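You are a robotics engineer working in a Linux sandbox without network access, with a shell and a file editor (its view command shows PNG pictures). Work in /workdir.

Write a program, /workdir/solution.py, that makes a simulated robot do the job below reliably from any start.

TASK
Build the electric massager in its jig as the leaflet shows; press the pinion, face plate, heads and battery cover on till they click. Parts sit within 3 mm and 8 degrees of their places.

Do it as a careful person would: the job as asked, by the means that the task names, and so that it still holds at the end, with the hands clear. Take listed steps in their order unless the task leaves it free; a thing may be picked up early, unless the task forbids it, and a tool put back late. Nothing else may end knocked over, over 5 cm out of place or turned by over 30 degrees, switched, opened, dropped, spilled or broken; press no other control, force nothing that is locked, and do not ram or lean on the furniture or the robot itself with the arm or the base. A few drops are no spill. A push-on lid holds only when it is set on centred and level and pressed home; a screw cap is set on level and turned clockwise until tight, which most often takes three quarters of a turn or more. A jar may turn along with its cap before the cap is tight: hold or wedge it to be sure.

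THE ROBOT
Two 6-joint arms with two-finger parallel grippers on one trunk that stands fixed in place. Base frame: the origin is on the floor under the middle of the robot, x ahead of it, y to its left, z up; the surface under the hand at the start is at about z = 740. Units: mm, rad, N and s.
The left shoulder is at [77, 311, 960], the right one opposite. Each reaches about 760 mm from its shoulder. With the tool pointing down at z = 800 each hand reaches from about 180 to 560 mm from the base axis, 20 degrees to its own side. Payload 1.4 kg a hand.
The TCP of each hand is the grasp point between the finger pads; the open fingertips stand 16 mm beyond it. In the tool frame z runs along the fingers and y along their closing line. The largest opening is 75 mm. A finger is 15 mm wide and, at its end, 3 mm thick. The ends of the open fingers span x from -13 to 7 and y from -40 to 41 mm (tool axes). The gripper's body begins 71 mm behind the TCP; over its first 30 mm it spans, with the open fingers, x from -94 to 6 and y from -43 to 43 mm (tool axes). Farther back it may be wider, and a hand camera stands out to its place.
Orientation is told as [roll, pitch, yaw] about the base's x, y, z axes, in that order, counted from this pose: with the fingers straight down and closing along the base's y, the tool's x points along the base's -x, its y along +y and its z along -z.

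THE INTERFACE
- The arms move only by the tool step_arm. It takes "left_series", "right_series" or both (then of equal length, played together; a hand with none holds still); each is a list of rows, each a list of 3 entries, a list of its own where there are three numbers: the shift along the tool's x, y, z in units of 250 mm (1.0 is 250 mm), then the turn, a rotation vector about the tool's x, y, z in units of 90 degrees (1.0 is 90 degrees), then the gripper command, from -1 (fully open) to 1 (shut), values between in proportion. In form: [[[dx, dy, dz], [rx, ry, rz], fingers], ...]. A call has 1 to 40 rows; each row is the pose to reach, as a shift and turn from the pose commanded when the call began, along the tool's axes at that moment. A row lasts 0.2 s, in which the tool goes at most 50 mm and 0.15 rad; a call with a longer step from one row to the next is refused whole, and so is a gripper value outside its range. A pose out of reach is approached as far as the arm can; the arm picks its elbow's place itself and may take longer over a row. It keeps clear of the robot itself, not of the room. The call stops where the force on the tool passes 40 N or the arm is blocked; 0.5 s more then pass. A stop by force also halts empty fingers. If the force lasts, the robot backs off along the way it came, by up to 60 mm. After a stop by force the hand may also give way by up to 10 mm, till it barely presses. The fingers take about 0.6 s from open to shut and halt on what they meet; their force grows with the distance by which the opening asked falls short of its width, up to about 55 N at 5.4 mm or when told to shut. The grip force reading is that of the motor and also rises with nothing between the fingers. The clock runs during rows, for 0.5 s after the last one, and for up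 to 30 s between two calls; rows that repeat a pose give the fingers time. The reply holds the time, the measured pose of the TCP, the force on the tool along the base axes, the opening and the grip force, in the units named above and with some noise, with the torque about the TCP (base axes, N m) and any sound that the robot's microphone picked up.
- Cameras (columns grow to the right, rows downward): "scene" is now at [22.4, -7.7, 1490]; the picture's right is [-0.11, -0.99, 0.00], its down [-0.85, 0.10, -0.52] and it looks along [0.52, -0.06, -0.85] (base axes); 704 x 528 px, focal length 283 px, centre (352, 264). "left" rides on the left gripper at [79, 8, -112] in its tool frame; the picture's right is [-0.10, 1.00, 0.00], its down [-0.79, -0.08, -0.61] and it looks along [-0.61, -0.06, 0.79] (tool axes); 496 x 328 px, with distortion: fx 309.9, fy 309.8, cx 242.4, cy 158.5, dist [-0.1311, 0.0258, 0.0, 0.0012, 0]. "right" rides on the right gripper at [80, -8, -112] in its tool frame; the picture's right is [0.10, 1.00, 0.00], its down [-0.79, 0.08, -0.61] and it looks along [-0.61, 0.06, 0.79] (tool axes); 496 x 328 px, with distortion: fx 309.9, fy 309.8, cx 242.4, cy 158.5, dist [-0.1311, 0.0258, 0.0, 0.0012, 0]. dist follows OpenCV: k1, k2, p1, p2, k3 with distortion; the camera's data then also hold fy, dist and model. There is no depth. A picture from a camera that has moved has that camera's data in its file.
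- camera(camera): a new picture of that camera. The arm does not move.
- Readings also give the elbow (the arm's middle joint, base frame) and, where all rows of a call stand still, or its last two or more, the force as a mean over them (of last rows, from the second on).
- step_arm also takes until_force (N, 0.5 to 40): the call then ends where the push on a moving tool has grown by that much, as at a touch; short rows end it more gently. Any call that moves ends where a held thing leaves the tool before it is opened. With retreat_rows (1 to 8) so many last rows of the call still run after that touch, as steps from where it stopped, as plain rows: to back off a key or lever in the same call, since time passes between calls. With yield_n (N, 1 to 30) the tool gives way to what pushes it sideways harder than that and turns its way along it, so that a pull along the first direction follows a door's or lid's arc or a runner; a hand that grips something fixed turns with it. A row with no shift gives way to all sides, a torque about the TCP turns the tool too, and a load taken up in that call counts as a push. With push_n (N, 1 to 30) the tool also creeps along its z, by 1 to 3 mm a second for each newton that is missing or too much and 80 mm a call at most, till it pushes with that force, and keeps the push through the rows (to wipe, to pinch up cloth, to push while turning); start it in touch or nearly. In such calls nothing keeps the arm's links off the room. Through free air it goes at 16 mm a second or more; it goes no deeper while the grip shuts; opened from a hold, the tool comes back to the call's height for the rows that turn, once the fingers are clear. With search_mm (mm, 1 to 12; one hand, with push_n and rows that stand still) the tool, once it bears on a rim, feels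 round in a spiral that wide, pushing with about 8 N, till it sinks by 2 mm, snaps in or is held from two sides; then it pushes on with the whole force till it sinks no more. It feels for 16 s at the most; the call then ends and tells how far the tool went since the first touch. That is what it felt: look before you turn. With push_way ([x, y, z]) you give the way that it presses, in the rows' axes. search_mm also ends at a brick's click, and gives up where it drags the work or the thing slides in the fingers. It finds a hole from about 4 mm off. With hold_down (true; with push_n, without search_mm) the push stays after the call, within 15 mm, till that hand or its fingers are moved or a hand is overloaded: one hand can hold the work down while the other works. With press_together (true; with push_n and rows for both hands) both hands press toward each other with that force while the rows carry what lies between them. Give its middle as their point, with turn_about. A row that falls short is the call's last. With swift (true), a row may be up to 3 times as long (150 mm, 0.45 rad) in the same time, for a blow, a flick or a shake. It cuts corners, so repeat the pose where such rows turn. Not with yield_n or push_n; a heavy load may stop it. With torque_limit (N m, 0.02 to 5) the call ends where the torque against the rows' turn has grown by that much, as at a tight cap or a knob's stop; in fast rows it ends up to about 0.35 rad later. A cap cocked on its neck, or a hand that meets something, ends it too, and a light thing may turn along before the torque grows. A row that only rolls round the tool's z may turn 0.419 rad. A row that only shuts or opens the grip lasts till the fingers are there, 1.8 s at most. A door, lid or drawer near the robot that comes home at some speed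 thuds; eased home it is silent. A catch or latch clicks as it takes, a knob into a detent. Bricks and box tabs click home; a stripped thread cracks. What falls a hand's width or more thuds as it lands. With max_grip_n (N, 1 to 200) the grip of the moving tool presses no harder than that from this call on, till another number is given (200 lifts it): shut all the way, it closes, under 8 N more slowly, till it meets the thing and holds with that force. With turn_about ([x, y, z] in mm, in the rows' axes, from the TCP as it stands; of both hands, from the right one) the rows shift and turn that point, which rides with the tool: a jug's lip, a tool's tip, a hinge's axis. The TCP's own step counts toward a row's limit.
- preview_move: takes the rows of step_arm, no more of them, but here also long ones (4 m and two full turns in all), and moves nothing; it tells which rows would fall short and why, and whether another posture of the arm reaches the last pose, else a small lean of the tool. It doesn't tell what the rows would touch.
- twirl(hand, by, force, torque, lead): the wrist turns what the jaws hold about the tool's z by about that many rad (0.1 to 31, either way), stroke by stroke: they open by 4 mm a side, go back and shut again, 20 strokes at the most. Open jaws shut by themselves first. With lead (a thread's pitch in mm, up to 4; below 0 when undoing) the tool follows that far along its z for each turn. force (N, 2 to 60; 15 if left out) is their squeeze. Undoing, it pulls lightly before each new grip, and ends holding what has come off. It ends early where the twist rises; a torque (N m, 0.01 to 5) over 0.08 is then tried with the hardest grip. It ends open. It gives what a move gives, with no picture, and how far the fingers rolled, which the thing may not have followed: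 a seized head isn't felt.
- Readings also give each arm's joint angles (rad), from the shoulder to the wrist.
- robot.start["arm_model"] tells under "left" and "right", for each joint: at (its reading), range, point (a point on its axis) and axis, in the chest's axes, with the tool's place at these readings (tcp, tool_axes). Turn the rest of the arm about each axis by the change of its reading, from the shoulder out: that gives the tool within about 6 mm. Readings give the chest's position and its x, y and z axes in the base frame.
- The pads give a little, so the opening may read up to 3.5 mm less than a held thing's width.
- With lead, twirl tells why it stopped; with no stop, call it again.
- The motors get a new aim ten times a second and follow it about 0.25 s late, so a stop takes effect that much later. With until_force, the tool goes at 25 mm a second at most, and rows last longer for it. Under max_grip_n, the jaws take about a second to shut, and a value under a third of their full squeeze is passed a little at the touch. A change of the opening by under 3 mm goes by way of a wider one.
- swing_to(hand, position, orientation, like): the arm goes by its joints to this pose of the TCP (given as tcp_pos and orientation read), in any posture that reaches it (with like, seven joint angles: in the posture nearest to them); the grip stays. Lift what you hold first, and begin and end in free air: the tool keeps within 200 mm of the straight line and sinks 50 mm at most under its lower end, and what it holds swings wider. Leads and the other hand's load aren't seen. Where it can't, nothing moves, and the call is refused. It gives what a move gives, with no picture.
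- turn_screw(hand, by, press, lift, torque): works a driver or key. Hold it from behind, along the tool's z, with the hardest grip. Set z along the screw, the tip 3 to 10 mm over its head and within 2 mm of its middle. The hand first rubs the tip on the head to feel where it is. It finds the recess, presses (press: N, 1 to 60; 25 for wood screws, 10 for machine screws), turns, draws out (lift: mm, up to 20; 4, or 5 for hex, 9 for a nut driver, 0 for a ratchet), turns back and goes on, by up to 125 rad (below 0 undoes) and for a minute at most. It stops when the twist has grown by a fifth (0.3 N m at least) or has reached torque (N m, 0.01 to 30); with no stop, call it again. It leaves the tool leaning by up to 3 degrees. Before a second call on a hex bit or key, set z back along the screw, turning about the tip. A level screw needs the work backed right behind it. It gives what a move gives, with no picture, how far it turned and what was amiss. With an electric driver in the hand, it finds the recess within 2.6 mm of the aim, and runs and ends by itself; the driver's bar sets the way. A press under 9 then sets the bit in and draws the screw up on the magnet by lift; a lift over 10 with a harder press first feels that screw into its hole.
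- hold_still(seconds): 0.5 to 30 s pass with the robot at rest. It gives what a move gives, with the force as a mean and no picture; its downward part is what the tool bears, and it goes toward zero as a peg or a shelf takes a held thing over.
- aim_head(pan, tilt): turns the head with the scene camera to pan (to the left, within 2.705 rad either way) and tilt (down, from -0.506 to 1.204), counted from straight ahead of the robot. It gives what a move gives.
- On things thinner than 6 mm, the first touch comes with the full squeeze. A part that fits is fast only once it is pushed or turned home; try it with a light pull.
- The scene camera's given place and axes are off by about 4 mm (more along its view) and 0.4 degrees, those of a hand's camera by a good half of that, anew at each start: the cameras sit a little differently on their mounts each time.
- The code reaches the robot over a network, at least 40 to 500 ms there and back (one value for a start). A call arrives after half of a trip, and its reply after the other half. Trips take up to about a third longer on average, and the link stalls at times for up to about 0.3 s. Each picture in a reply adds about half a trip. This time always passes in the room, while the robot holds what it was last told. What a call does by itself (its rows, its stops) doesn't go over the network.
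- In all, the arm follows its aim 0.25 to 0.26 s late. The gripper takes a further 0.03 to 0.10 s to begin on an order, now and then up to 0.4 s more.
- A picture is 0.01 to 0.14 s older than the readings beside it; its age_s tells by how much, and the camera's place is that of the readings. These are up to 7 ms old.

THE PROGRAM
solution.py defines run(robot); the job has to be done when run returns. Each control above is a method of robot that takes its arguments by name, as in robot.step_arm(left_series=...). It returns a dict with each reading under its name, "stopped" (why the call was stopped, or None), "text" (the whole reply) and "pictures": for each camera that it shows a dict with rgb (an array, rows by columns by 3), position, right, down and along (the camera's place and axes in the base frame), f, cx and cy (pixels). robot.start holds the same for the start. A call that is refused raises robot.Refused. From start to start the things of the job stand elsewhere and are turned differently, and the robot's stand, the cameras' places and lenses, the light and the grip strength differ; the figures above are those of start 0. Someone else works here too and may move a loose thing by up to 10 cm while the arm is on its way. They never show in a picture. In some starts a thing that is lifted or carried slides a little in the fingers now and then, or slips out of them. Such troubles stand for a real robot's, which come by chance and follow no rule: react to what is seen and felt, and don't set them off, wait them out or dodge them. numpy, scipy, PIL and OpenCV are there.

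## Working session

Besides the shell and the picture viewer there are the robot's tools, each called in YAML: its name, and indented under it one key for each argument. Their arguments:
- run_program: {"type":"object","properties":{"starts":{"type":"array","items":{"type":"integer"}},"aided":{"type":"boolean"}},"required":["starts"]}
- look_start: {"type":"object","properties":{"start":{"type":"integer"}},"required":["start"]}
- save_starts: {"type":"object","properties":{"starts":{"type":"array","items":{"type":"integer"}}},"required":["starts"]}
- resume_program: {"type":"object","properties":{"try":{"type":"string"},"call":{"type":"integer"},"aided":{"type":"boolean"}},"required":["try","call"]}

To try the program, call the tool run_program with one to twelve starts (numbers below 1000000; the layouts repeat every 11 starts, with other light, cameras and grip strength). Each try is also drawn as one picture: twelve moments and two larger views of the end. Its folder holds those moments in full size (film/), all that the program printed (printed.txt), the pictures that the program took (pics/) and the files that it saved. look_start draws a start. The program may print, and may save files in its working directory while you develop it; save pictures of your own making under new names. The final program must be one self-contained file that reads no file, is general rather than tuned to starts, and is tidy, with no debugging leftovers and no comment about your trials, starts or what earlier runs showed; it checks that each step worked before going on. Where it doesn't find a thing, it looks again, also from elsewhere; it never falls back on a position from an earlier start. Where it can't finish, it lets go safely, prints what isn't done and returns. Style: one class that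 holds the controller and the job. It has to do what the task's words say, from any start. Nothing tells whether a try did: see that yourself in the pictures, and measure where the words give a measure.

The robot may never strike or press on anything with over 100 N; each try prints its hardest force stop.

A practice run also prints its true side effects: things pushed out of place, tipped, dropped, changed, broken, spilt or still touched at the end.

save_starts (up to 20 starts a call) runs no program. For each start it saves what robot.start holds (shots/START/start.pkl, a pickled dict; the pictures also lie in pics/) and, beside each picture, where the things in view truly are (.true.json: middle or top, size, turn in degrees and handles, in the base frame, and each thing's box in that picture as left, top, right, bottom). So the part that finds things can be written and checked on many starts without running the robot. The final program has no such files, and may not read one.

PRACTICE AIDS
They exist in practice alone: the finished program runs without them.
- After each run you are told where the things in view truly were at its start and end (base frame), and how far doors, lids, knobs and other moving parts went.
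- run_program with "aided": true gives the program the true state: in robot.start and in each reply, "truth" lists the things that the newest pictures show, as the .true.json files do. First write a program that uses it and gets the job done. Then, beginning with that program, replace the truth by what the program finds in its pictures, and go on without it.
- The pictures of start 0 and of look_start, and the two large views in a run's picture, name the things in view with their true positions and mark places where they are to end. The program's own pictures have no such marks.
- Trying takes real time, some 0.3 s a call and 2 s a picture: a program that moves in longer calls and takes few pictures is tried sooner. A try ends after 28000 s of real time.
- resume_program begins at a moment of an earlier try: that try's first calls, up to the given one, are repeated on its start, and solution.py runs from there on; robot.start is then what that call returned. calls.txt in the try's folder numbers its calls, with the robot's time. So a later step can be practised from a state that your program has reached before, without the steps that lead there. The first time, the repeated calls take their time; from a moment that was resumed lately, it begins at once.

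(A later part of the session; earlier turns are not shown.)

```bash
cd /workdir && cat src/b_shapes.py
```

```text
# ---------------------------------------------------------------- the parts
# A part's frame is at the middle of its foot, z up. A shape has edges(eye), solids, and the
# period: the turn about z after which it looks the same (0 if any turn will do).


def shape(edges, solids, period=0.0):
    return Record(edges=edges, solids=solids, period=period)


def facing(edges, eye):
    """How squarely each sample of a level outline faces the eye, from -1 to 1."""
    return (unit(edges[:, :2]) * unit(eye[:2] - edges[:, :2])).sum(1)


def teeth(count, root, tip, z, tone=0):
    half = np.pi / count
    corners = [np.array([r * np.cos(angle), r * np.sin(angle), z])
               for k in range(count + 1)
               for r, angle in zip((root, tip, tip, root), (2 * k + np.array([-0.65, -0.22, 0.22, 0.65])) * half)]
    return np.vstack([line(a, b, np.cross(unit(b - a), Z), tone, 9) for a, b in zip(corners[:4 * count], corners[1:])])


def rounded_edge(eye, start, end, radius, faces):
    """The outline that a rounded edge between two faces (their normals) shows to the eye."""
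    start, end = np.array(start, float), np.array(end, float)
    along = unit(end - start)
    to_eye = (eye - start) - along * ((eye - start) @ along)
    share = radius / np.linalg.norm(to_eye)
    for side in (-1, 1):
        out = unit(to_eye) * share + side * np.sqrt(1 - share ** 2) * np.cross(along, unit(to_eye))
        if all(out @ face >= 0 for face in faces):
            return line(start + out * radius, end + out * radius, out)
    return np.zeros((0, 10))


SIGNS = list(itertools.product((-1, 1), repeat=2))
PINS = [(-18.0 * a, -18.0 * b) for a, b in SIGNS]


def upright_corners(eye, x, y, low, high, radius):
    return np.vstack([rounded_edge(eye, (a * (x - radius), b * (y - radius), low),
                                   (a * (x - radius), b * (y - radius), high), radius, (a * X, b * Y))
                      for a, b in SIGNS])


def wheel_shape(count, root, tip, top, bore):
    """A toothed disc with an upright hub."""
    upper, lower = teeth(count, root, tip, 4.85), teeth(count, root, tip, 0)
    mean_upper, mean_lower = (ring((root + tip) / 2, z, spacing=1.5) for z in (4.85, 0))
    crown = ring(5.6, top, spacing=1.3)
    hole = ring(bore, top, tone=-1) if bore else np.zeros((0, 10))

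    def edges(eye):
        above, below = (upper, lower) if np.linalg.norm(eye) < 270 else (mean_upper, mean_lower)
        return np.vstack([above[np.abs(facing(above, eye) + 0.15) > 0.2], below[facing(below, eye) > 0.35],
                          flanks(eye, tip - 0.3, 0.3, 4.6, spacing=1.0), crown[facing(crown, eye) < 0],
                          flanks(eye, 6.05, 5.8, top - 1.2, spacing=1.2), hole])

    return shape(edges, [cylinder(root, 0, 4.85), cylinder(6, 0, top - 0.3)], 2 * np.pi / count)


def motor_shape():
    fixed = np.vstack([ring(11.55, 29.6), ring(12, 4.3), ring(11.75, 0.2),
                       ring(4, 30.4, spacing=1.2), ring(1.7, 39.3)])
    return shape(lambda eye: np.vstack([fixed, flanks(eye, 12, 2, 28), flanks(eye, 2, 32, 39, spacing=1.0)]),
                 [cylinder(12, 0, 29.5), cylinder(2, 0, 39.2)])


def head_shape():
    nubs = [(8.55 * np.cos(angle), 8.55 * np.sin(angle)) for angle in np.arange(7) * 2 * np.pi / 7]
    fixed = np.vstack([ring(13, 0.3, spacing=1.2), ring(13, 9.7)] + [ring(1.4, 23.7, x, y, 1)[::2] for x, y in nubs])

    def edges(eye):
        cones = [line(foot[:3], tip[:3], foot[6:9], spacing=2.8) for x, y in nubs
                 for foot, tip in zip(flanks(eye, 3.3, 9.7, 10.7, x, y), flanks(eye, 1.4, 22.7, 23.7, x, y))]
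        return np.vstack([fixed, flanks(eye, 13, 1, 9, spacing=1.0)] + cones)

    solids = [cylinder(radius, 9.7, top, x, y) for x, y in nubs + [(0, 0)] for radius, top in ((1.5, 23.5), (2.4, 16.5))]
    return shape(edges, [cylinder(13, 0, 9.7)] + solids, 2 * np.pi / 7)


def plate_shape():
    fixed = np.vstack([ring(47, 7.8, tone=1), ring(47, 4.4), ring(7.05, 19), ring(7.9, 7.8)]
                      + [ring(6.63, 7.8, x, y, spacing=1.5) for x, y in PINS])
    return shape(lambda eye: np.vstack([fixed, flanks(eye, 7.9, 8.5, 18)]),
                 [cylinder(47, 4.4, 7.8), cylinder(44, 0, 4.4), cylinder(7.9, 0, 18.7)], np.pi / 2)


def battery_shape():
    label = rectangle(-5.8, 5.8, -14.25, 14.25, 18.1, 0.5, 1)

    def edges(eye):
        level = [rounded_edge(eye, middle - length, middle + length, 2, (a * out, b * Z))
                 for a, b in SIGNS for out, width, length in ((X, 7.1, 19 * Y), (Y, 19, 7 * X))
                 for middle in [a * width * out + (9 + 7 * b) * Z]]
        return np.vstack([label, upright_corners(eye, 9.1, 21, 2, 16, 2)] + level)

    return shape(edges, [block(-8.6, 8.6, -20.5, 20.5, 0.5, 17.5)], np.pi)


def switch_shape():
    fixed = np.vstack([rectangle(-7.7, 7.7, -21, 21, 11.25, 2), rectangle(-7.9, 7.9, -21.2, 21.2, 0, 2), ring(3.1, 17.6)]
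                      + [rectangle(-4.05, 4.05, y - 3.35, y + 3.35, 12.15, 0.5, -1, 1.5) for y in (-13.25, 13.25)])
    return shape(lambda eye: np.vstack([fixed, flanks(eye, 3.1, 15, 17.2, spacing=1), upright_corners(eye, 7.9, 21.2, 1, 10, 1)]),
                 [block(-7.9, 7.9, -20.9, 20.9, 0, 11.25), block(-4, 4, -4, 4, 0, 14), cylinder(3.1, 0, 17.6)], np.pi)


def cover_shape():
    fixed = np.vstack([rectangle(-27, 27, -28, 28, z, 4) for z in (0, 20.8)] + [ring(6.45, 22.1, spacing=1.2)])
    return shape(lambda eye: np.vstack([fixed, upright_corners(eye, 27, 28, 1, 19, 4)]),
                 [block(-27, 27, -25, 25, 0, 20.8), block(-24, 24, -28, 28, 0, 20.8)], np.pi)


def jig_shapes():
    """The jig's base, the housing that lies loose in it, and the two as one. Their frame is on
    the table under the cup, with the battery bay towards -y."""
    posts = [(30.7, 43.9), (-30.7, 43.9), (48.6, -22.6), (-48.6, -22.6)]
    base = np.vstack([rectangle(-62, 62, -124, 68, 7.6, 10, 0, 3)] + [ring(6, 38.9, x, y) for x, y in posts]
                     + [ring(4.3, 9.4, x, y, -1) for x in (-50.1, 50.1) for y in (56.15, -112.2)])
    housing = np.vstack(
        [ring(47, 60, tone=1), ring(44.45, 60, tone=-1), ring(12.5, 37, tone=-1),
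         rectangle(-25, 25, -101.2, -53.1, 42.9, 2.5, 1), rectangle(-21.65, 21.65, -75.75, -56.45, 42.9, 1.5, -1),
         rectangle(-21.65, 21.65, -97.8, -80.5, 42.9, 1.5, -1)]
        + [ring(6, 47.2, x, y, 1) for x, y in PINS] + [ring(1.4, 63.2, x, y) for x, y in PINS])

    def base_edges(eye):
        return np.vstack([base] + [flanks(eye, 6, 14, 36, x, y, 0, 2) for x, y in posts])

    def housing_edges(eye):
        return np.vstack([housing, flanks(eye, 47, 38, 58)] + [flanks(eye, 2, 50, 61, x, y) for x, y in PINS])

    solids = ([cylinder(47, 15, 60, bore=44.45), cylinder(47, 15, 37), cylinder(40, 7.6, 15),
               block(-27, 27, -104, -40, 22, 38), block(-25, 25, -101.2, -53.1, 30, 42.9),
               block(-40, 40, -100, -72, 7.6, 22), block(-62, 62, -124, 68, 0, 7.6)]
              + [cylinder(6, 7.6, 38.9, x, y) for x, y in posts] + [cylinder(5, 22, 31, x, -86) for x in (-33.8, 33.8)]
              + [cylinder(radius, 30, top, x, y) for x, y in PINS for radius, top in ((6, 47.2), (2, 63))])
    return (shape(base_edges, solids), shape(housing_edges, solids),
            shape(lambda eye: np.vstack([base_edges(eye), housing_edges(eye)]), solids))


def with_plate(form):
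    """The housing's shape once the face plate covers its cup."""
    plate = np.vstack([ring(47, 63.4, tone=1), ring(47, 60), ring(7.05, 74.6), ring(7.9, 63.4)])
    return shape(lambda eye: np.vstack([form.edges(eye), plate, flanks(eye, 7.9, 64, 73.5)]),
                 form.solids + [cylinder(47, 59, 63.4), cylinder(7.9, 59, 74.3)])


BASE, HOUSING, JIG = jig_shapes()


def grip(width, low, yaw=None, ahead=(1.0,)):
    """A way to hold a part: its width there, the fingertips' height over its foot, the hand's
    yaw (modulo half a turn; None if any), and how far past its middle the fingertips may be."""
    return Record(width=width, low=low, yaw=yaw, ahead=ahead)


def part(name, form, bulk, grips, seats, entry, pressed=False, symmetry=0.0, brim=None):
    """bulk: solids for the hand to keep clear of. seats: its places in the jig's frame. entry:
    how high over a seat it meets what it goes on. symmetry: the turn after which it fits again."""
    return Record(name=name, shape=form, bulk=bulk or form.solids, grips=grips, seats=seats, entry=entry,
                  pressed=pressed, symmetry=symmetry, brim=brim, height=bounds_of(form.solids).span[1, 2],
                  radius=max(solid.radius or np.hypot(*solid.span[1, :2]) for solid in form.solids))


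MOTOR = part("motor", motor_shape(), None, [grip(24, 23)], [upright((0, 0, 16.3))], 20.7)
PINION = part("pinion", wheel_shape(12, 8.85, 10, 12, 2.05), None, [grip(12, 6.5)],
              [upright((0, 0, 47.2))], 8.5, pressed=True)
GEAR = part("gear", wheel_shape(22, 16.3, 17.7, 26, 0), None, [grip(12, 13)],
            [upright((x, y, 47.2)) for x, y in PINS], 16, brim=(11, 4.85))
PLATE = part("face plate", plate_shape(), None, [grip(16, 9)], [upright((0, 0, 55.6))], 13.2,
             pressed=True, symmetry=np.pi / 2, brim=(34, 7.8))
HEAD = part("head", head_shape(), [cylinder(13, 0, 10), cylinder(11.5, 0, 24)], [grip(26, 2.5)],
            [upright((x, y, 65.5)) for x, y in PINS], 7.7, pressed=True)
SWITCH = part("switch", switch_shape(), None, [grip(16, 6.5, 0.5 * np.pi), grip(42, 6.5, 0.0)],
              [upright((0, -89.15, 38), np.pi / 2)], 5, symmetry=np.pi)
BATTERY = part("battery", battery_shape(), None, [grip(18, 9, 0.5 * np.pi), grip(42, 9, 0.0)],
               [upright((0, -66.1, 38), np.pi / 2)], 5, symmetry=np.pi)
COVER = part("battery cover", cover_shape(), None,
             [grip(54, 12, 0.5 * np.pi, (1.0, -12.0, -20.0)), grip(56, 12, 0.0, (1.0, -12.0, -20.0))],
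             [upright((0, -77.15, 38), np.pi / 2)], 5, pressed=True, symmetry=np.pi)
LEAFLET_ORDER = [MOTOR, PINION, GEAR, PLATE, HEAD, SWITCH, BATTERY, COVER]


# ---------------------------------------------------------------- the hand (tool frame)

FINGER_APEX = np.array([7.0, 0, 15.3])
FINGER_TIP = np.array([1.5, 0, 15.6])
# Cuts through a finger: z, the x of its near and far side, and how thick it is at each.
FINGER_CUTS = np.array([[16, 7, -4.3, 1.8, 1.8], [1.3, 6.3, -18, 4.8, 3], [-12, 5.7, -30, 7.6, 4],
                        [-50, 6, -64, 23.2, 15], [-71, 6, -84, 28, 28]])
HAND_BODY = [(-94, 6, -45, 45, -101, -71), (-80, -8, -36, 36, -200, -101), (6, 80, -22, 22, -150, -125)]


def finger_cut(z, gap, side):
    """The four corners of a finger's cut at z."""
    near, far, thick_near, thick_far = (np.interp(-z, -FINGER_CUTS[:, 0], column) for column in FINGER_CUTS.T[1:])
    return np.array([(x, side * (gap / 2 + out), z) for x, out in ((near, 0), (near, thick_near), (far, thick_far), (far, 0))])


def hand_solids(gap):
    fingers = [hull(np.vstack([finger_cut(z, gap, side) for z in span]))
               for side in (-1, 1) for span in ((16, 1.3, -12), (-12, -50, -71))]
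    return fingers + [block(*box) for box in HAND_BODY] + [block(-60, 8, -75, 75, -80, -60)]


@functools.cache
def finger_points(gap):
    """Points on the fingers' faces, close together near the tips."""
    points = []
    for side, z in itertools.product((-1, 1), np.r_[16:-14:-2.5, -16:-72:-6]):
        corners = finger_cut(z, gap, side)
        for a, b in zip(corners, np.roll(corners, 1, 0)):
            count = int(np.linalg.norm(b - a) / (3 if z > -15 else 9)) + 1
            points.append(a + np.arange(count)[:, None] / count * (b - a))
    return np.vstack(points)


def body_points(mount):
    """Points on the hand's body and on its camera."""
    boxes = [np.array(list(itertools.product(*(np.linspace(box[k], box[k + 1], 3) for k in (0, 2, 4))))) for box in HAND_BODY]
    camera = itertools.product((-21, 0, 21), (-21, 0, 21), (-23, 1))
    return np.vstack(boxes + [carry(mount, list(camera))])


def finger_shape(gap):
    """The fingers' outlines as their own camera sees them."""
    outer = [(6.94, 1.49, 15), (5.58, 7.57, -11.96), (5.9, 23.19, -50)]
    inner = [(-4.24, 0, 15.93), (-17.95, 0.06, 1.33), (-45, 1.85, -29)]
    lines = []
    for side in (-1, 1):
        for corners, way in ((outer, side), (inner, -side)):
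            corners = [(x, side * (gap / 2 + out), z) for x, out, z in corners]
            lines += [line(a, b, way * Y, -1, 3) for a, b in zip(corners, corners[1:])]
    fixed = np.vstack(lines)
    return shape(lambda eye: fixed, [])


def fit_fingers(views, mount):
    """Where a camera on this mount sees the fingers, against where they should be."""
    own = [Record(**{**vars(view), "frame": mount, "blockers": [], "shape": finger_shape(view.gap)}) for view in views]
    start = pose(np.median([best_shifts(view, view.shape, np.eye(4), 13, 1)[0][1][:3, 3] for view in own], 0))
    return fit(None, own, start, np.eye(4), trust_of(1, 1, 1, 0.05, 0.05, 0.05), (4, 3, 2, 2, 1.5, 1, 1, 0.8)).frame


def leaning(yaw, lean):
    """The tool's axes when it leans from straight down towards the heading yaw."""
    return turn(Z * yaw) @ turn(Y * (np.pi - lean))


def grasp_frame(hold, yaw, lean, ahead):
    """The tool's frame in the frame of a part that it holds."""
    axes = leaning(yaw, lean)
    position = ahead * np.array([np.cos(yaw), np.sin(yaw), 0]) - axes @ FINGER_TIP
    position[2] = hold.low - (axes @ FINGER_APEX)[2]
    return pose(position, axes)


def squared_up(in_tool, hold):
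    """A part's frame in the tool once the pads have closed on it, and so centred and turned it."""
    across = in_tool[1, :3] * [1, 1, 0]
    if hold.yaw is not None:
        across = np.round(across)
    rotation = turn(np.cross(in_tool[:3, :3] @ unit(across), Y)) @ in_tool[:3, :3]
    middle = Z * (hold.low + 3)
    return pose(carry(in_tool, middle) * [1, 0, 1] - rotation @ middle, rotation)


def held_trust(tool, part, slack):
    """The information matrix of a held part's frame. It can slide only along the pads."""
    axes = block_diag(tool[:3, :3], tool[:3, :3])
    spread = axes @ np.linalg.inv(trust_of(1.2 * slack, 0.5, 1.2 * slack, 0.6, 0.9 * slack, 0.6)) @ axes.T
    spread[5, 5] += 0.0 if part.symmetry == np.pi else 0.01
    return np.linalg.inv(spread)
```

```bash
cd /workdir && cat src/c_arm.py
```

```text
# ---------------------------------------------------------------- the arms
# An arm's six angles: heading, upper arm's slope from upright, elbow's bend, wrist's bend,
# wrist's side swing, and the roll about the tool's z.

ARM_AXES = (Z, Y, Y, Y, X, Z)
TOOL_AT_REST = np.diag([-1.0, 1.0, -1.0])


def tool_reading(reply, side):
    return pose(reply[side + "_tcp_pos"], Rotation.from_euler("xyz", reply[side + "_orientation"]).as_matrix() @ TOOL_AT_REST)


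def make_arm(start, side):
    """An arm's dimensions and limits, from the robot's own model of it."""
    model, used = start["arm_model"][side], [0, 1, 3, 4, 5, 6]
    chest = pose(start["chest position"], np.array(start["chest axes"]).T)
    points, axes = np.array(model["point"])[used] + chest[:3, 3], np.array(model["axis"])[used]
    tool = pose(model["tcp"] + chest[:3, 3], Rotation.from_matrix(np.array(model["tool_axes"]).T).as_matrix())
    wrist = points[5] + axes[5] * ((points[4] - points[5]) @ axes[5])
    lengths = np.linalg.norm([points[2] - points[1], points[3] - points[2], wrist - points[3]], axis=1)
    arm = Record(side=side, base=np.r_[points[0, :2], points[1, 2]], lengths=lengths,
                 shoulder=np.linalg.norm(points[1, :2] - points[0, :2]), wrist=carry(inverse(tool), wrist))
    angles = angles_for(arm, tool)
    sense = np.sign([axis @ joint[:3, :3] @ own for axis, joint, own in zip(axes, arm_chain(arm, angles), ARM_AXES)])
    travel = np.array(model["range"])[used] - np.array(model["at"])[used, None]
    arm.limits = np.sort(angles[:, None] + sense[:, None] * travel, axis=1)
    return arm


def arm_chain(arm, angles):
    """The frames of the six joints, and last that of the tool."""
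    frame, frames = np.eye(4), []
    for offset, axis, angle in zip([arm.base, X * arm.shoulder, *np.outer(arm.lengths, Z), 0 * Z], ARM_AXES, angles):
        frame = frame @ pose(offset, turn(axis * angle))
        frames.append(frame)
    return frames + [frame @ pose(-arm.wrist)]


def angles_for(arm, tools):
    """The angles for one tool frame or many. Out of reach, the elbow's bend is below zero."""
    axes = tools[..., :3, :3]
    wrist = tools[..., :3, 3] + axes @ arm.wrist - arm.base
    heading = np.arctan2(wrist[..., 1], wrist[..., 0])
    cos, sin = np.cos(heading)[..., None], np.sin(heading)[..., None]
    outward, sideways = cos * axes[..., 0, :] + sin * axes[..., 1, :], cos * axes[..., 1, :] - sin * axes[..., 0, :]
    slope = np.arctan2(outward[..., 2], axes[..., 2, 2]) % (2 * np.pi)
    upper, fore, hand = arm.lengths
    out = np.hypot(wrist[..., 0], wrist[..., 1]) - arm.shoulder - hand * np.sin(slope)
    up = wrist[..., 2] - hand * np.cos(slope)
    stretch = (out ** 2 + up ** 2 - upper ** 2 - fore ** 2) / (2 * upper * fore)
    elbow = np.arccos(np.clip(stretch, -1, 1)) - np.maximum(stretch - 1, 0)
    shoulder = np.arctan2(out, up) - np.arctan2(fore * np.sin(elbow), upper + fore * np.cos(elbow))
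    return np.stack([heading, shoulder, elbow, slope - shoulder - elbow, -np.arcsin(np.clip(sideways[..., 2], -1, 1)),
                     np.arctan2(sideways[..., 0], sideways[..., 1])], -1)


# An arm's 21 errors: its joints' zeros, the sag of its three bends, and a step of its base
# and of its tool.


def sag_levers(angles, arm):
    """How far out the wrist is from each of the three bends, in units of 500 mm."""
    reach = arm.lengths * np.sin(np.cumsum(angles[..., 1:4], -1))
    return np.cumsum(reach[..., ::-1], -1)[..., ::-1] / 500


def true_angles(arm, angles):
    result = angles + arm.errors[:6]
    result[..., 1:4] += arm.errors[6:9] * sag_levers(angles, arm)
    return result


def base_error(arm):
    return nudged(pose(arm.base), arm.errors[9:15]) @ pose(-arm.base)


def true_tool(arm, angles):
    """Where the tool truly is when the motors read these angles."""
    return base_error(arm) @ arm_chain(arm, true_angles(arm, angles))[-1] @ nudged(np.eye(4), arm.errors[15:])


def angles_to_read(arm, tools):
    """What the motors read when the tool is truly at these frames."""
    angles = angles_for(arm, inverse(base_error(arm)) @ tools @ inverse(nudged(np.eye(4), arm.errors[15:])))
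    return angles - (true_angles(arm, angles - arm.errors[:6]) - (angles - arm.errors[:6]))


def turn_rates(point, origin, axes):
    """The steps of a frame at the point for turns about the axes (rows) through the origin."""
    return np.vstack([np.cross(axes, point - origin).T, np.transpose(axes)])


def joint_rates(chain, point):
    return np.hstack([turn_rates(point, joint[:3, 3], [joint[:3, :3] @ axis]) for joint, axis in zip(chain, ARM_AXES)])


def error_rates(arm, angles, point):
    """The steps of a frame at the point, which rides with the tool, for each of the arm's errors."""
    chain = [base_error(arm) @ frame for frame in arm_chain(arm, true_angles(arm, angles))]
    joints, tool = joint_rates(chain, point), chain[-1]
    return np.hstack([joints, joints[:, 1:4] * sag_levers(angles, arm), np.eye(6, 3), turn_rates(point, arm.base + arm.errors[9:12], np.eye(3)),
                      np.eye(6, 3) @ tool[:3, :3], turn_rates(point, tool[:3, 3], tool[:3, :3].T)])


def error_trust(arm):
    """The information matrix of an arm's errors before it has seen anything. The readings are
    off by degrees but only by millimetres, so the base's step must offset the joints' zeros."""
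    spread = np.r_[np.radians([0.8, 1.0, 1.2, 3.5, 2.0, 3.0, 0.7, 0.7, 0.7]), 6, 6, 6,
                   np.radians([0.25] * 3), 1, 1, 1, np.radians([0.3] * 3)]
    chain = arm_chain(arm, angles_for(arm, pose(arm.base + [330, 0, -100], leaning(0, 0))))
    mix = np.eye(21)
    mix[9:12, :6] = joint_rates(chain, chain[-1][:3, 3])[:3]
    return mix.T @ np.diag(spread ** -2.0) @ mix


def ease_of(arm, tools):
    """How well the arm's joints suit these tool frames: up to 1, and below 0 if they don't."""
    angles = angles_to_read(arm, tools)
    both = np.stack([angles, true_angles(arm, angles)])
    room = np.minimum(both - arm.limits[:, 0], arm.limits[:, 1] - both).min(0)
    room[..., 2] = both[..., 2].min(0) - 0.12
    return np.minimum((room - 0.1) / [0.2, 0.2, 0.55, 0.25, 0.6, 0.2], 1).min(-1)
```

```bash
cd /workdir && sed -n 1,360p src/e_job.py
```

```text
# ---------------------------------------------------------------- the job

TABLE = 740.0
TRAVEL_HEIGHT = 120.0
HOVER_HEIGHT = 48.0
FULL_GAP = 75.0
PICK_PLAY = 12.0
RELEASE_PLAY = 4.0
LEANS = np.radians([10, 15, 20, 25, 30, 35, 40, 44, 47, 50])
YAWS = np.radians(np.arange(0, 360, 10))
FRICTION = np.array([5, 12, 9, 10, 9, 7]) / 1000
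BACKSTEP = np.array([7, 4, 7, 8, 14, 14]) / 1000
RUN_UP = 16.0
GOOD_MERIT = 2.0
FINE = (1.5, 1.2, 0.9, 0.7, 0.7)


class Setback(Exception):
    """A step has gone wrong, and has to begin again."""


class MassagerBuilder:
    """Finds the jig and the parts, and builds the massager with both arms."""

    def __init__(self, robot):
        self.robot = robot
        self.reply = robot.start
        self.arms = [self.wake(side) for side in ("left", "right")]
        self.jig = None
        self.leaflet = []
        self.things = []
        self.sightings = []
        self.known_room = {}

    def wake(self, side):
        arm = make_arm(self.reply, side)
        tool = tool_reading(self.reply, side)
        arm.errors = np.zeros(21)
        arm.angles = angles_for(arm, tool)
        arm.aim = arm.angles.copy()
        arm.lead = {1: FRICTION.copy(), -1: -FRICTION}
        arm.gap = arm.asked_gap = FULL_GAP
        arm.given_mount = arm.mount = inverse(tool) @ make_view(self.reply["pictures"][side]).frame
        arm.held, arm.parked = None, False
        return arm

    def other(self, arm):
        return self.arms[arm is self.arms[0]]

    # ------------------------------------------------------------ moving

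    def tool(self, arm):
        return true_tool(arm, arm.angles)

    def play(self, arm, course, slack=False):
        """Takes the arm through the angles, a row each, aiming past them by what friction holds back.
        With slack, it aims right at them, so that the arm bears on nothing."""
        lead, last = arm.aim - arm.angles, arm.angles.copy()
        run, aims = np.zeros(6), []
        for angles in course:
            step = np.where(np.abs(angles - last) > 0.0007, angles - last, 0)
            run, last = np.where(step * run < 0, step, run + step), last + step
            wanted = 0 if slack else np.where(run > 0, arm.lead[1], np.where(run < 0, arm.lead[-1], lead))
            lead = lead + np.clip(wanted - lead, -0.02, 0.02)
            aims.append(angles + lead)
        return self.send(arm, aims), run

    def send(self, arm, aims):
        """Gives the motors these aims, a row each. Tells whether nothing stopped them."""
        back = inverse(arm_chain(arm, arm.aim)[-1])
        steps = [back @ arm_chain(arm, aim)[-1] for aim in aims]
        fingers = float(np.clip(1 - 2 * arm.asked_gap / FULL_GAP, -1, 1))
        rows = [[(step[:3, 3] / 250).tolist(), (rotvec(step) / (np.pi / 2)).tolist(), fingers] for step in steps]
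        self.note_reply(self.robot.step_arm(**{arm.side + "_series": rows}))
        complete = not self.reply["stopped"] and "out of reach" not in self.reply["text"]
        arm.aim, arm.parked = aims[-1] if complete else arm.angles.copy(), False
        if not complete:
            self.trace("INCOMPLETE", self.reply["stopped"], arm.gap, text=True)
        if arm.held and arm.gap < arm.held.width - 5:
            raise Setback(f"the {arm.held.part.name} slipped out")
        return complete

    def play_free(self, arm, course, gain=0.3):
        """Plays a course through free air, and learns from its end how much friction holds back."""
        complete, run = self.play(arm, course)
        lag = arm.aim - arm.angles
        if complete and np.abs(lag).max() < 0.04:
            for way in (1, -1):
                arm.lead[way] += gain * (way * run > 0.005) * (lag - arm.lead[way])
        return complete

    def note_reply(self, reply):
        self.reply = reply
        for arm in self.arms:
            arm.angles = angles_for(arm, tool_reading(reply, arm.side))
            arm.gap = reply[arm.side + "_finger_gap"]

    def follow(self, arm, route, pace=30.0):
        """Eases the arm along a route of angles, at up to pace mm a row."""
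        route = np.vstack([arm.angles, route])
        fine = np.vstack([np.linspace(a, b, 6)[1:] for a, b in zip(route, route[1:])])
        fine = np.vstack([arm.angles, fine])
        tools = [arm_chain(arm, angles)[-1] for angles in fine]
        steps = np.array([difference(b, a) for a, b in zip(tools, tools[1:])])
        way = np.r_[0, np.cumsum(np.maximum(np.linalg.norm(steps[:, :3], axis=1), 330 * np.linalg.norm(steps[:, 3:], axis=1)))]
        speeds = np.ones(int(way[-1] / pace) + 4)
        speeds[[0, 1, -2, -1]] = 0.35, 0.7, 0.6, 0.25
        marks = np.cumsum(speeds) / speeds.sum() * way[-1]
        course = np.array([np.interp(marks, way, column) for column in fine.T]).T
        return all(self.play_free(arm, course[first:first + 40]) for first in range(0, len(course), 40))

    def straight(self, arm, start, goal):
        step = difference(goal, start)
        count = int(np.linalg.norm(step[:3]) / 15) + 1
        return angles_to_read(arm, np.array([nudged(start, step * (k + 1) / count) for k in range(count)]))

    def glide(self, arm, goal, pace=12.0):
        return self.follow(arm, self.straight(arm, self.tool(arm), goal), pace)

    def descent(self, arm, goal, beyond=0.0):
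        """A course that backs off and comes down through the goal. Every joint then slides the
        same way each time, so that friction leaves the tool at the same place."""
        heights = np.r_[RUN_UP, RUN_UP - 2, np.arange(RUN_UP - 5, -beyond + 1, -2.5), -beyond + 0.6, -beyond]
        course = angles_to_read(arm, np.array([raised(goal, height) for height in heights]))
        course -= np.sign(course[-1] - course[0]) * BACKSTEP * np.clip(2 * heights[:, None] / RUN_UP - 1, 0, 1)
        here = self.tool(arm)
        rise = np.clip(goal[2, 3] + RUN_UP - here[2, 3], 0, None)
        lifted = angles_to_read(arm, raised(here, 0.7 * rise))
        count = int(np.abs(course[0] - lifted).max() / 0.03) + 2
        return np.vstack([np.linspace(arm.angles, lifted, 2 + int(rise / 8))[1:], np.linspace(lifted, course[0], count)[1:], course[1:]])

    def descend(self, arm, goal):
        return self.play_free(arm, self.descent(arm, goal), 0.6)

    def aloft(self, arm, tool):
        """The tool frame raised to the height for travel, and drawn in as far as the arm needs."""
        lowest = carry(tool, FINGER_APEX)[2] if arm.held is None else (tool @ arm.held.in_tool)[2, 3]
        lifted = raised(tool, max(0.0, TABLE + TRAVEL_HEIGHT - lowest))
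        inward = unit((arm.base - tool[:3, 3]) * [1, 1, 0])
        options = np.array([pose(inward * way) @ lifted for way in range(0, 80, 5)])
        return options[np.argmax(np.minimum(ease_of(arm, options), 0.25))]

    def travel(self, arm, goal):
        """Goes up, over and down to the goal."""
        here = self.tool(arm)
        up, over = self.aloft(arm, here), self.aloft(arm, goal)
        across = np.linspace(angles_to_read(arm, up), angles_to_read(arm, over), 6)[1:-1]
        across = angles_to_read(arm, np.array([self.aloft(arm, true_tool(arm, angles)) for angles in across] + [over]))
        if not self.follow(arm, np.vstack([self.straight(arm, here, up), across, self.straight(arm, over, goal)])):
            raise Setback(f"the {arm.side} arm was stopped on its way")

    def set_gap(self, arm, gap):
        arm.asked_gap = gap
        self.send(arm, [arm.aim] * 2)

    def park(self, arm):
        if not arm.parked:
            outward = np.sign(arm.base[1])
            self.travel(arm, pose(arm.base + [215, 150 * outward, -50], leaning(0.3 * outward, 0.2)))
            arm.parked = True

    def go(self, arm, goal, gap):
        """Gets the other arm out of the way, and travels to the goal while the fingers take the gap."""
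        self.park(self.other(arm))
        arm.asked_gap = gap
        self.travel(arm, goal)

    # ------------------------------------------------------------ seeing

    def bodies(self, but=None, bulk=False):
        """The frames and solids of all that stands on the table."""
        standing = [(thing.frame, thing.part.bulk if bulk else thing.part.shape.solids)
                    for thing in self.things if thing is not but and all(thing is not arm.held for arm in self.arms)]
        return standing + ([] if self.jig is None else [(self.jig, JIG.solids)]) + self.leaflet

    def look(self, arm):
        """A picture of the arm's camera, placed by what is known of the arm's errors."""
        view = make_view(self.robot.camera(camera=arm.side)["pictures"][arm.side])
        view.arm, view.gap = arm, arm.gap
        view.angles = angles_for(arm, view.frame @ inverse(arm.given_mount))
        self.place_view(view, true_tool(arm, view.angles))
        return view

    def place_view(self, view, tool):
        arm, other = view.arm, self.other(view.arm)
        view.tool, view.frame = tool, tool @ arm.mount
        view.blockers = [(tool, hand_solids(view.gap + 2 * (arm.held is not None)), 1.2),
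                         (self.tool(other), hand_solids(other.gap), 2.5)]

    def with_things(self, view, but=None):
        """The view with the things that may hide another, and the jig unless it is the one sought."""
        bodies = [(frame, solids, 0.3) for frame, solids in self.bodies(but) if solids is not JIG.solids or but is not JIG]
        bodies += [(self.tool(arm) @ arm.held.in_tool, arm.held.part.shape.solids, 2.0)
                   for arm in self.arms if arm.held not in (None, but)]
        return Record(**{**vars(view), "blockers": view.blockers + bodies})

    def sight_jig(self, view, reach=14, slack=1.0):
        """Fits the jig in a view. Gives the fit, or None if the jig isn't there."""
        plate = next((thing for thing in self.things if thing.part is PLATE and thing.seat is not None), None)
        whole, housing = (with_plate(form) if plate else form for form in (JIG, HOUSING))
        seen = self.with_things(view, JIG)
        seen.blockers = [blocker for blocker in seen.blockers if not plate or blocker[0] is not plate.frame]
        trust = trust_of(*[4 * slack] * 3, *[0.7 * slack] * 3)
        found = locate(whole, seen, self.jig, reach, trust, slack=slack)
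        if found.match < 0.35 or found.count < 100:
            return None
        if slack == 1:
            base = fit(shape(BASE.edges, whole.solids), [seen], found.frame, found.frame, trust, FINE)
            spread = np.linalg.inv(base.information + trust) + np.linalg.inv(trust_of(0.8, 0.8, 0.2, 0.1, 0.1, 0.7))
            found = fit(housing, [seen], found.frame, base.frame, np.linalg.inv(spread), FINE)
        return found

    # ------------------------------------------------------------ calibrating

    def viewpoints(self, arm, target, distances, leans, swings, rolls=(0.0,), row=-0.28):
        """Tool frames from which the camera has the target just below the fingertips."""
        heading = np.arctan2(*(target - arm.base)[1::-1])
        frames = []
        for distance, lean, swing, roll in itertools.product(distances, leans, swings, rolls):
            axes = turn(Z * (heading + swing)) @ turn(X * roll) @ leaning(0, lean)
            frames.append(pose(target - axes @ carry(arm.mount, unit(np.array([0, row, 1])) * distance), axes))
        return np.array(frames)

    def calibrate(self, arm):
        """Looks at the jig from several postures to learn the arm's errors and its camera's mount."""
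        target = carry(self.jig, [0, -20, 40])
        options = self.viewpoints(arm, target, (250, 300, 350, 400), np.radians([5, 15, 25, 35]),
                                  (-0.7, -0.35, 0, 0.35, 0.7), (-0.3, 0, 0.3))
        options = options[(ease_of(arm, options) > 0.7) & (options[:, 2, 3] > TABLE + 135) & (options[:, 0, 3] < target[0])]
        angles = angles_to_read(arm, options)
        choice = np.argmin(np.abs(angles[:, 4:]).sum(1) + np.abs(options[:, 2, 3] - TABLE - 185) / 50)
        views, tried = [], []
        while len(views) < 6 and len(tried) < 12:
            tried.append(choice)
            self.go(arm, options[choice], (FULL_GAP, 25.0, 50.0)[len(views) % 3])
            view = self.look(arm)
            found = self.sight_jig(view, *((50, 8.0) if len(views) < 2 else (25, 3.0)))
            if found:
                views.append(view)
                self.sightings.append(Record(arm=arm, angles=view.angles, in_camera=inverse(view.frame) @ found.frame,
                                             information=found.information))
                self.solve_errors()
            spread = np.linalg.norm((angles[:, None] - angles[tried]) * [2, 1.5, 1, 1, 1.5, 1], axis=-1)
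            choice = np.argmax(spread.min(1))
        if len(views) < 3:
            return False
        arm.mount = inverse(fit_fingers(views, arm.mount)) @ arm.mount
        self.solve_errors()
        return True

    def solve_errors(self):
        """Fits both arms' errors and the jig's place to all sightings of the jig."""
        floor = np.linalg.inv(trust_of(0.7, 0.7, 0.7, 0.15, 0.15, 0.15))
        level = np.eye(6)[:, [0, 1, 5]]
        for _ in range(3):
            trust = block_diag(*map(error_trust, self.arms), level.T @ trust_of(5, 5, 5, 1, 1, 1) @ level)
            pull = trust @ np.r_[-self.arms[0].errors, -self.arms[1].errors, level.T @ difference(self.jig_from_scene, self.jig)]
            for sighting in self.sightings:
                arm = sighting.arm
                seen = true_tool(arm, sighting.angles) @ arm.mount @ sighting.in_camera
                rates = np.zeros((6, 45))
                first = 21 * self.arms.index(arm)
                rates[:, first:first + 21], rates[:, 42:] = error_rates(arm, sighting.angles, seen[:3, 3]), -level
                miss = difference(self.jig, seen)
                weight = np.linalg.inv(floor + np.linalg.inv(sighting.information + 1e-6 * np.eye(6)))
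                if len(self.sightings) > 4 and sighting.in_camera is not self.sightings[-1].in_camera:
                    weight = weight / (1 + miss @ weight @ miss / 60)
                trust, pull = trust + rates.T @ weight @ rates, pull + rates.T @ weight @ miss
            step = np.linalg.solve(trust, pull)
            self.arms[0].errors, self.arms[1].errors = self.arms[0].errors + step[:21], self.arms[1].errors + step[21:42]
            self.jig = nudged(self.jig, level @ step[42:])

    # ------------------------------------------------------------ planning

    def room(self, points, but=None):
        """How far the points are from the table and all that stands on it, up to 30 mm."""
        least = min(30.0, points[:, 2].min() - TABLE + 3)
        for frame, solids in self.bodies(but, bulk=True):
            local = carry(inverse(frame), points)
            local = local[clearance(local, [bounds_of(solids)]) < least]
            if len(local):
                least = min(least, clearance(local, solids).min())
        return least

    def hand_room(self, arm, tool, gap, but):
        """The room round the hand at this frame and on its way down to it."""
        key = (arm.side, gap, *tool[:3].round(2).ravel())
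        if key not in self.known_room:
            fingers, body = carry(tool, finger_points(gap)), carry(tool, body_points(arm.mount))
            fingers = np.vstack([fingers, fingers[::3] + 8 * Z, fingers[1::3] + 25 * Z])
            self.known_room[key] = min(self.room(fingers, but), self.room(body, but) / 2)
        return self.known_room[key]

    def best_transfer(self, thing, source, goal, seated):
        """The best way to take a thing from one frame to another, or None."""
        part = thing.part
        grasps = [(hold, lean, ahead, grasp_frame(hold, yaw, lean, ahead)) for hold in part.grips
                  for yaw in (YAWS if hold.yaw is None else (hold.yaw, hold.yaw + np.pi)) for lean in LEANS for ahead in hold.ahead]
        frames = np.array([grasp[-1] for grasp in grasps])
        taste = np.array([-0.6 * abs(lean - 0.4) - 8 * max(0, lean - 0.55) ** 2 - 0.01 * abs(ahead) for _, lean, ahead, _ in grasps])
        if not part.symmetry:
            source, goal = upright(source[:3, 3]), upright(goal[:3, 3])
        goals = np.array([goal @ upright(0 * Z, yaw) for yaw in (np.arange(0, 6.2, part.symmetry) if part.symmetry else YAWS)])
        picks = np.array([ease_of(arm, source @ frames) for arm in self.arms])[:, None]
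        places = np.array([ease_of(arm, goals[:, None] @ frames) for arm in self.arms])
        hopes = np.where((picks > 0) & (places > 0), np.sqrt(np.abs(picks)) + (1 + seated) * np.sqrt(np.abs(places)) + taste, -9)
        best = None
        for index in np.argsort(-hopes, axis=None)[:(hopes > -9).sum()]:
            which, end, number = np.unravel_index(index, hopes.shape)
            if best and best.merit >= hopes[which, end, number] - 0.02:
                break
            arm, (hold, lean, _, grasp) = self.arms[which], grasps[number]
            at_goal = self.hand_room(arm, raised(goals[end] @ grasp, 2), hold.width + RELEASE_PLAY, thing)
            if at_goal < 0.5:
                continue
            at_source = self.hand_room(arm, source @ grasp, hold.width + PICK_PLAY, thing)
            merit = hopes[which, end, number] - 0.3 * (max(0, 4 - at_goal) + max(0, 4 - at_source))
            if at_source > 0.5 and (best is None or merit > best.merit):
                best = Record(arm=arm, thing=thing, seated=seated, hold=hold, lean=lean, grasp=grasp, source=source, goal=goals[end], merit=merit,
                              ease=(picks[which, 0, number], places[which, end, number]), room=(at_source, at_goal))
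        return best

    def loose(self, part):
        return [thing for thing in self.things if thing.part is part and thing.seat is None]

    def free_spots(self, thing):
        """Places on the table, amid the things that lie there, with room to set this one down."""
        outline = ConvexHull([other.frame[:2, 3] for other in self.things] + self.trodden)
        spots = np.array(list(itertools.product(range(250, 650, 20), range(-700, 700, 20), [TABLE + 4.0])))
        spots = spots[(spots[:, :2] @ outline.equations[:, :2].T + outline.equations[:, 2]).max(1) < 0]
        free = np.min([clearance(carry(inverse(frame), spots), solids) for frame, solids in self.bodies(thing, True)], 0) - thing.part.radius
        return spots[free > 12], free[free > 12]

    def best_relay(self, thing, seat):
        """The best way to set a thing down where it can be gripped well for its seat, or None."""
        spots, free = self.free_spots(thing)
        taker = min(self.arms, key=lambda arm: np.linalg.norm(arm.base - thing.frame[:3, 3]))
        setter = min(self.arms, key=lambda arm: np.linalg.norm(arm.base - seat[:3, 3]))
        strain = sum(np.abs(np.linalg.norm((spots - arm.base)[:, :2], axis=1) - 440) for arm in (taker, setter))
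        cost = strain - 4 * np.minimum(free, 70) + np.maximum(0, 200 - np.linalg.norm(spots - self.jig[:3, 3], axis=1))
        yaws = np.arange(0, np.pi, np.pi / 9) if thing.part.symmetry == np.pi else (0.0,)
        best = None
        for _ in range(4):
            if not np.isfinite(cost).any() or (best and best.merit > GOOD_MERIT):
                break
            spot = spots[np.argmin(cost)]
            cost[np.linalg.norm(spots - spot, axis=1) < 70] = np.inf
            for yaw in yaws:
                middle = upright([*spot[:2], TABLE], yaw)
                first = self.best_transfer(thing, thing.frame, middle, False)
                second = first and self.best_transfer(thing, middle, seat, True)
                if second:
                    first.merit = second.merit + 0.1 * (first.merit - 2)
                    best = first if not best or first.merit > best.merit else best
        return best

    def best_plan(self, part, seat):
        """How to get one of the loose parts of this kind to the seat, or nearer to it; or None."""
```

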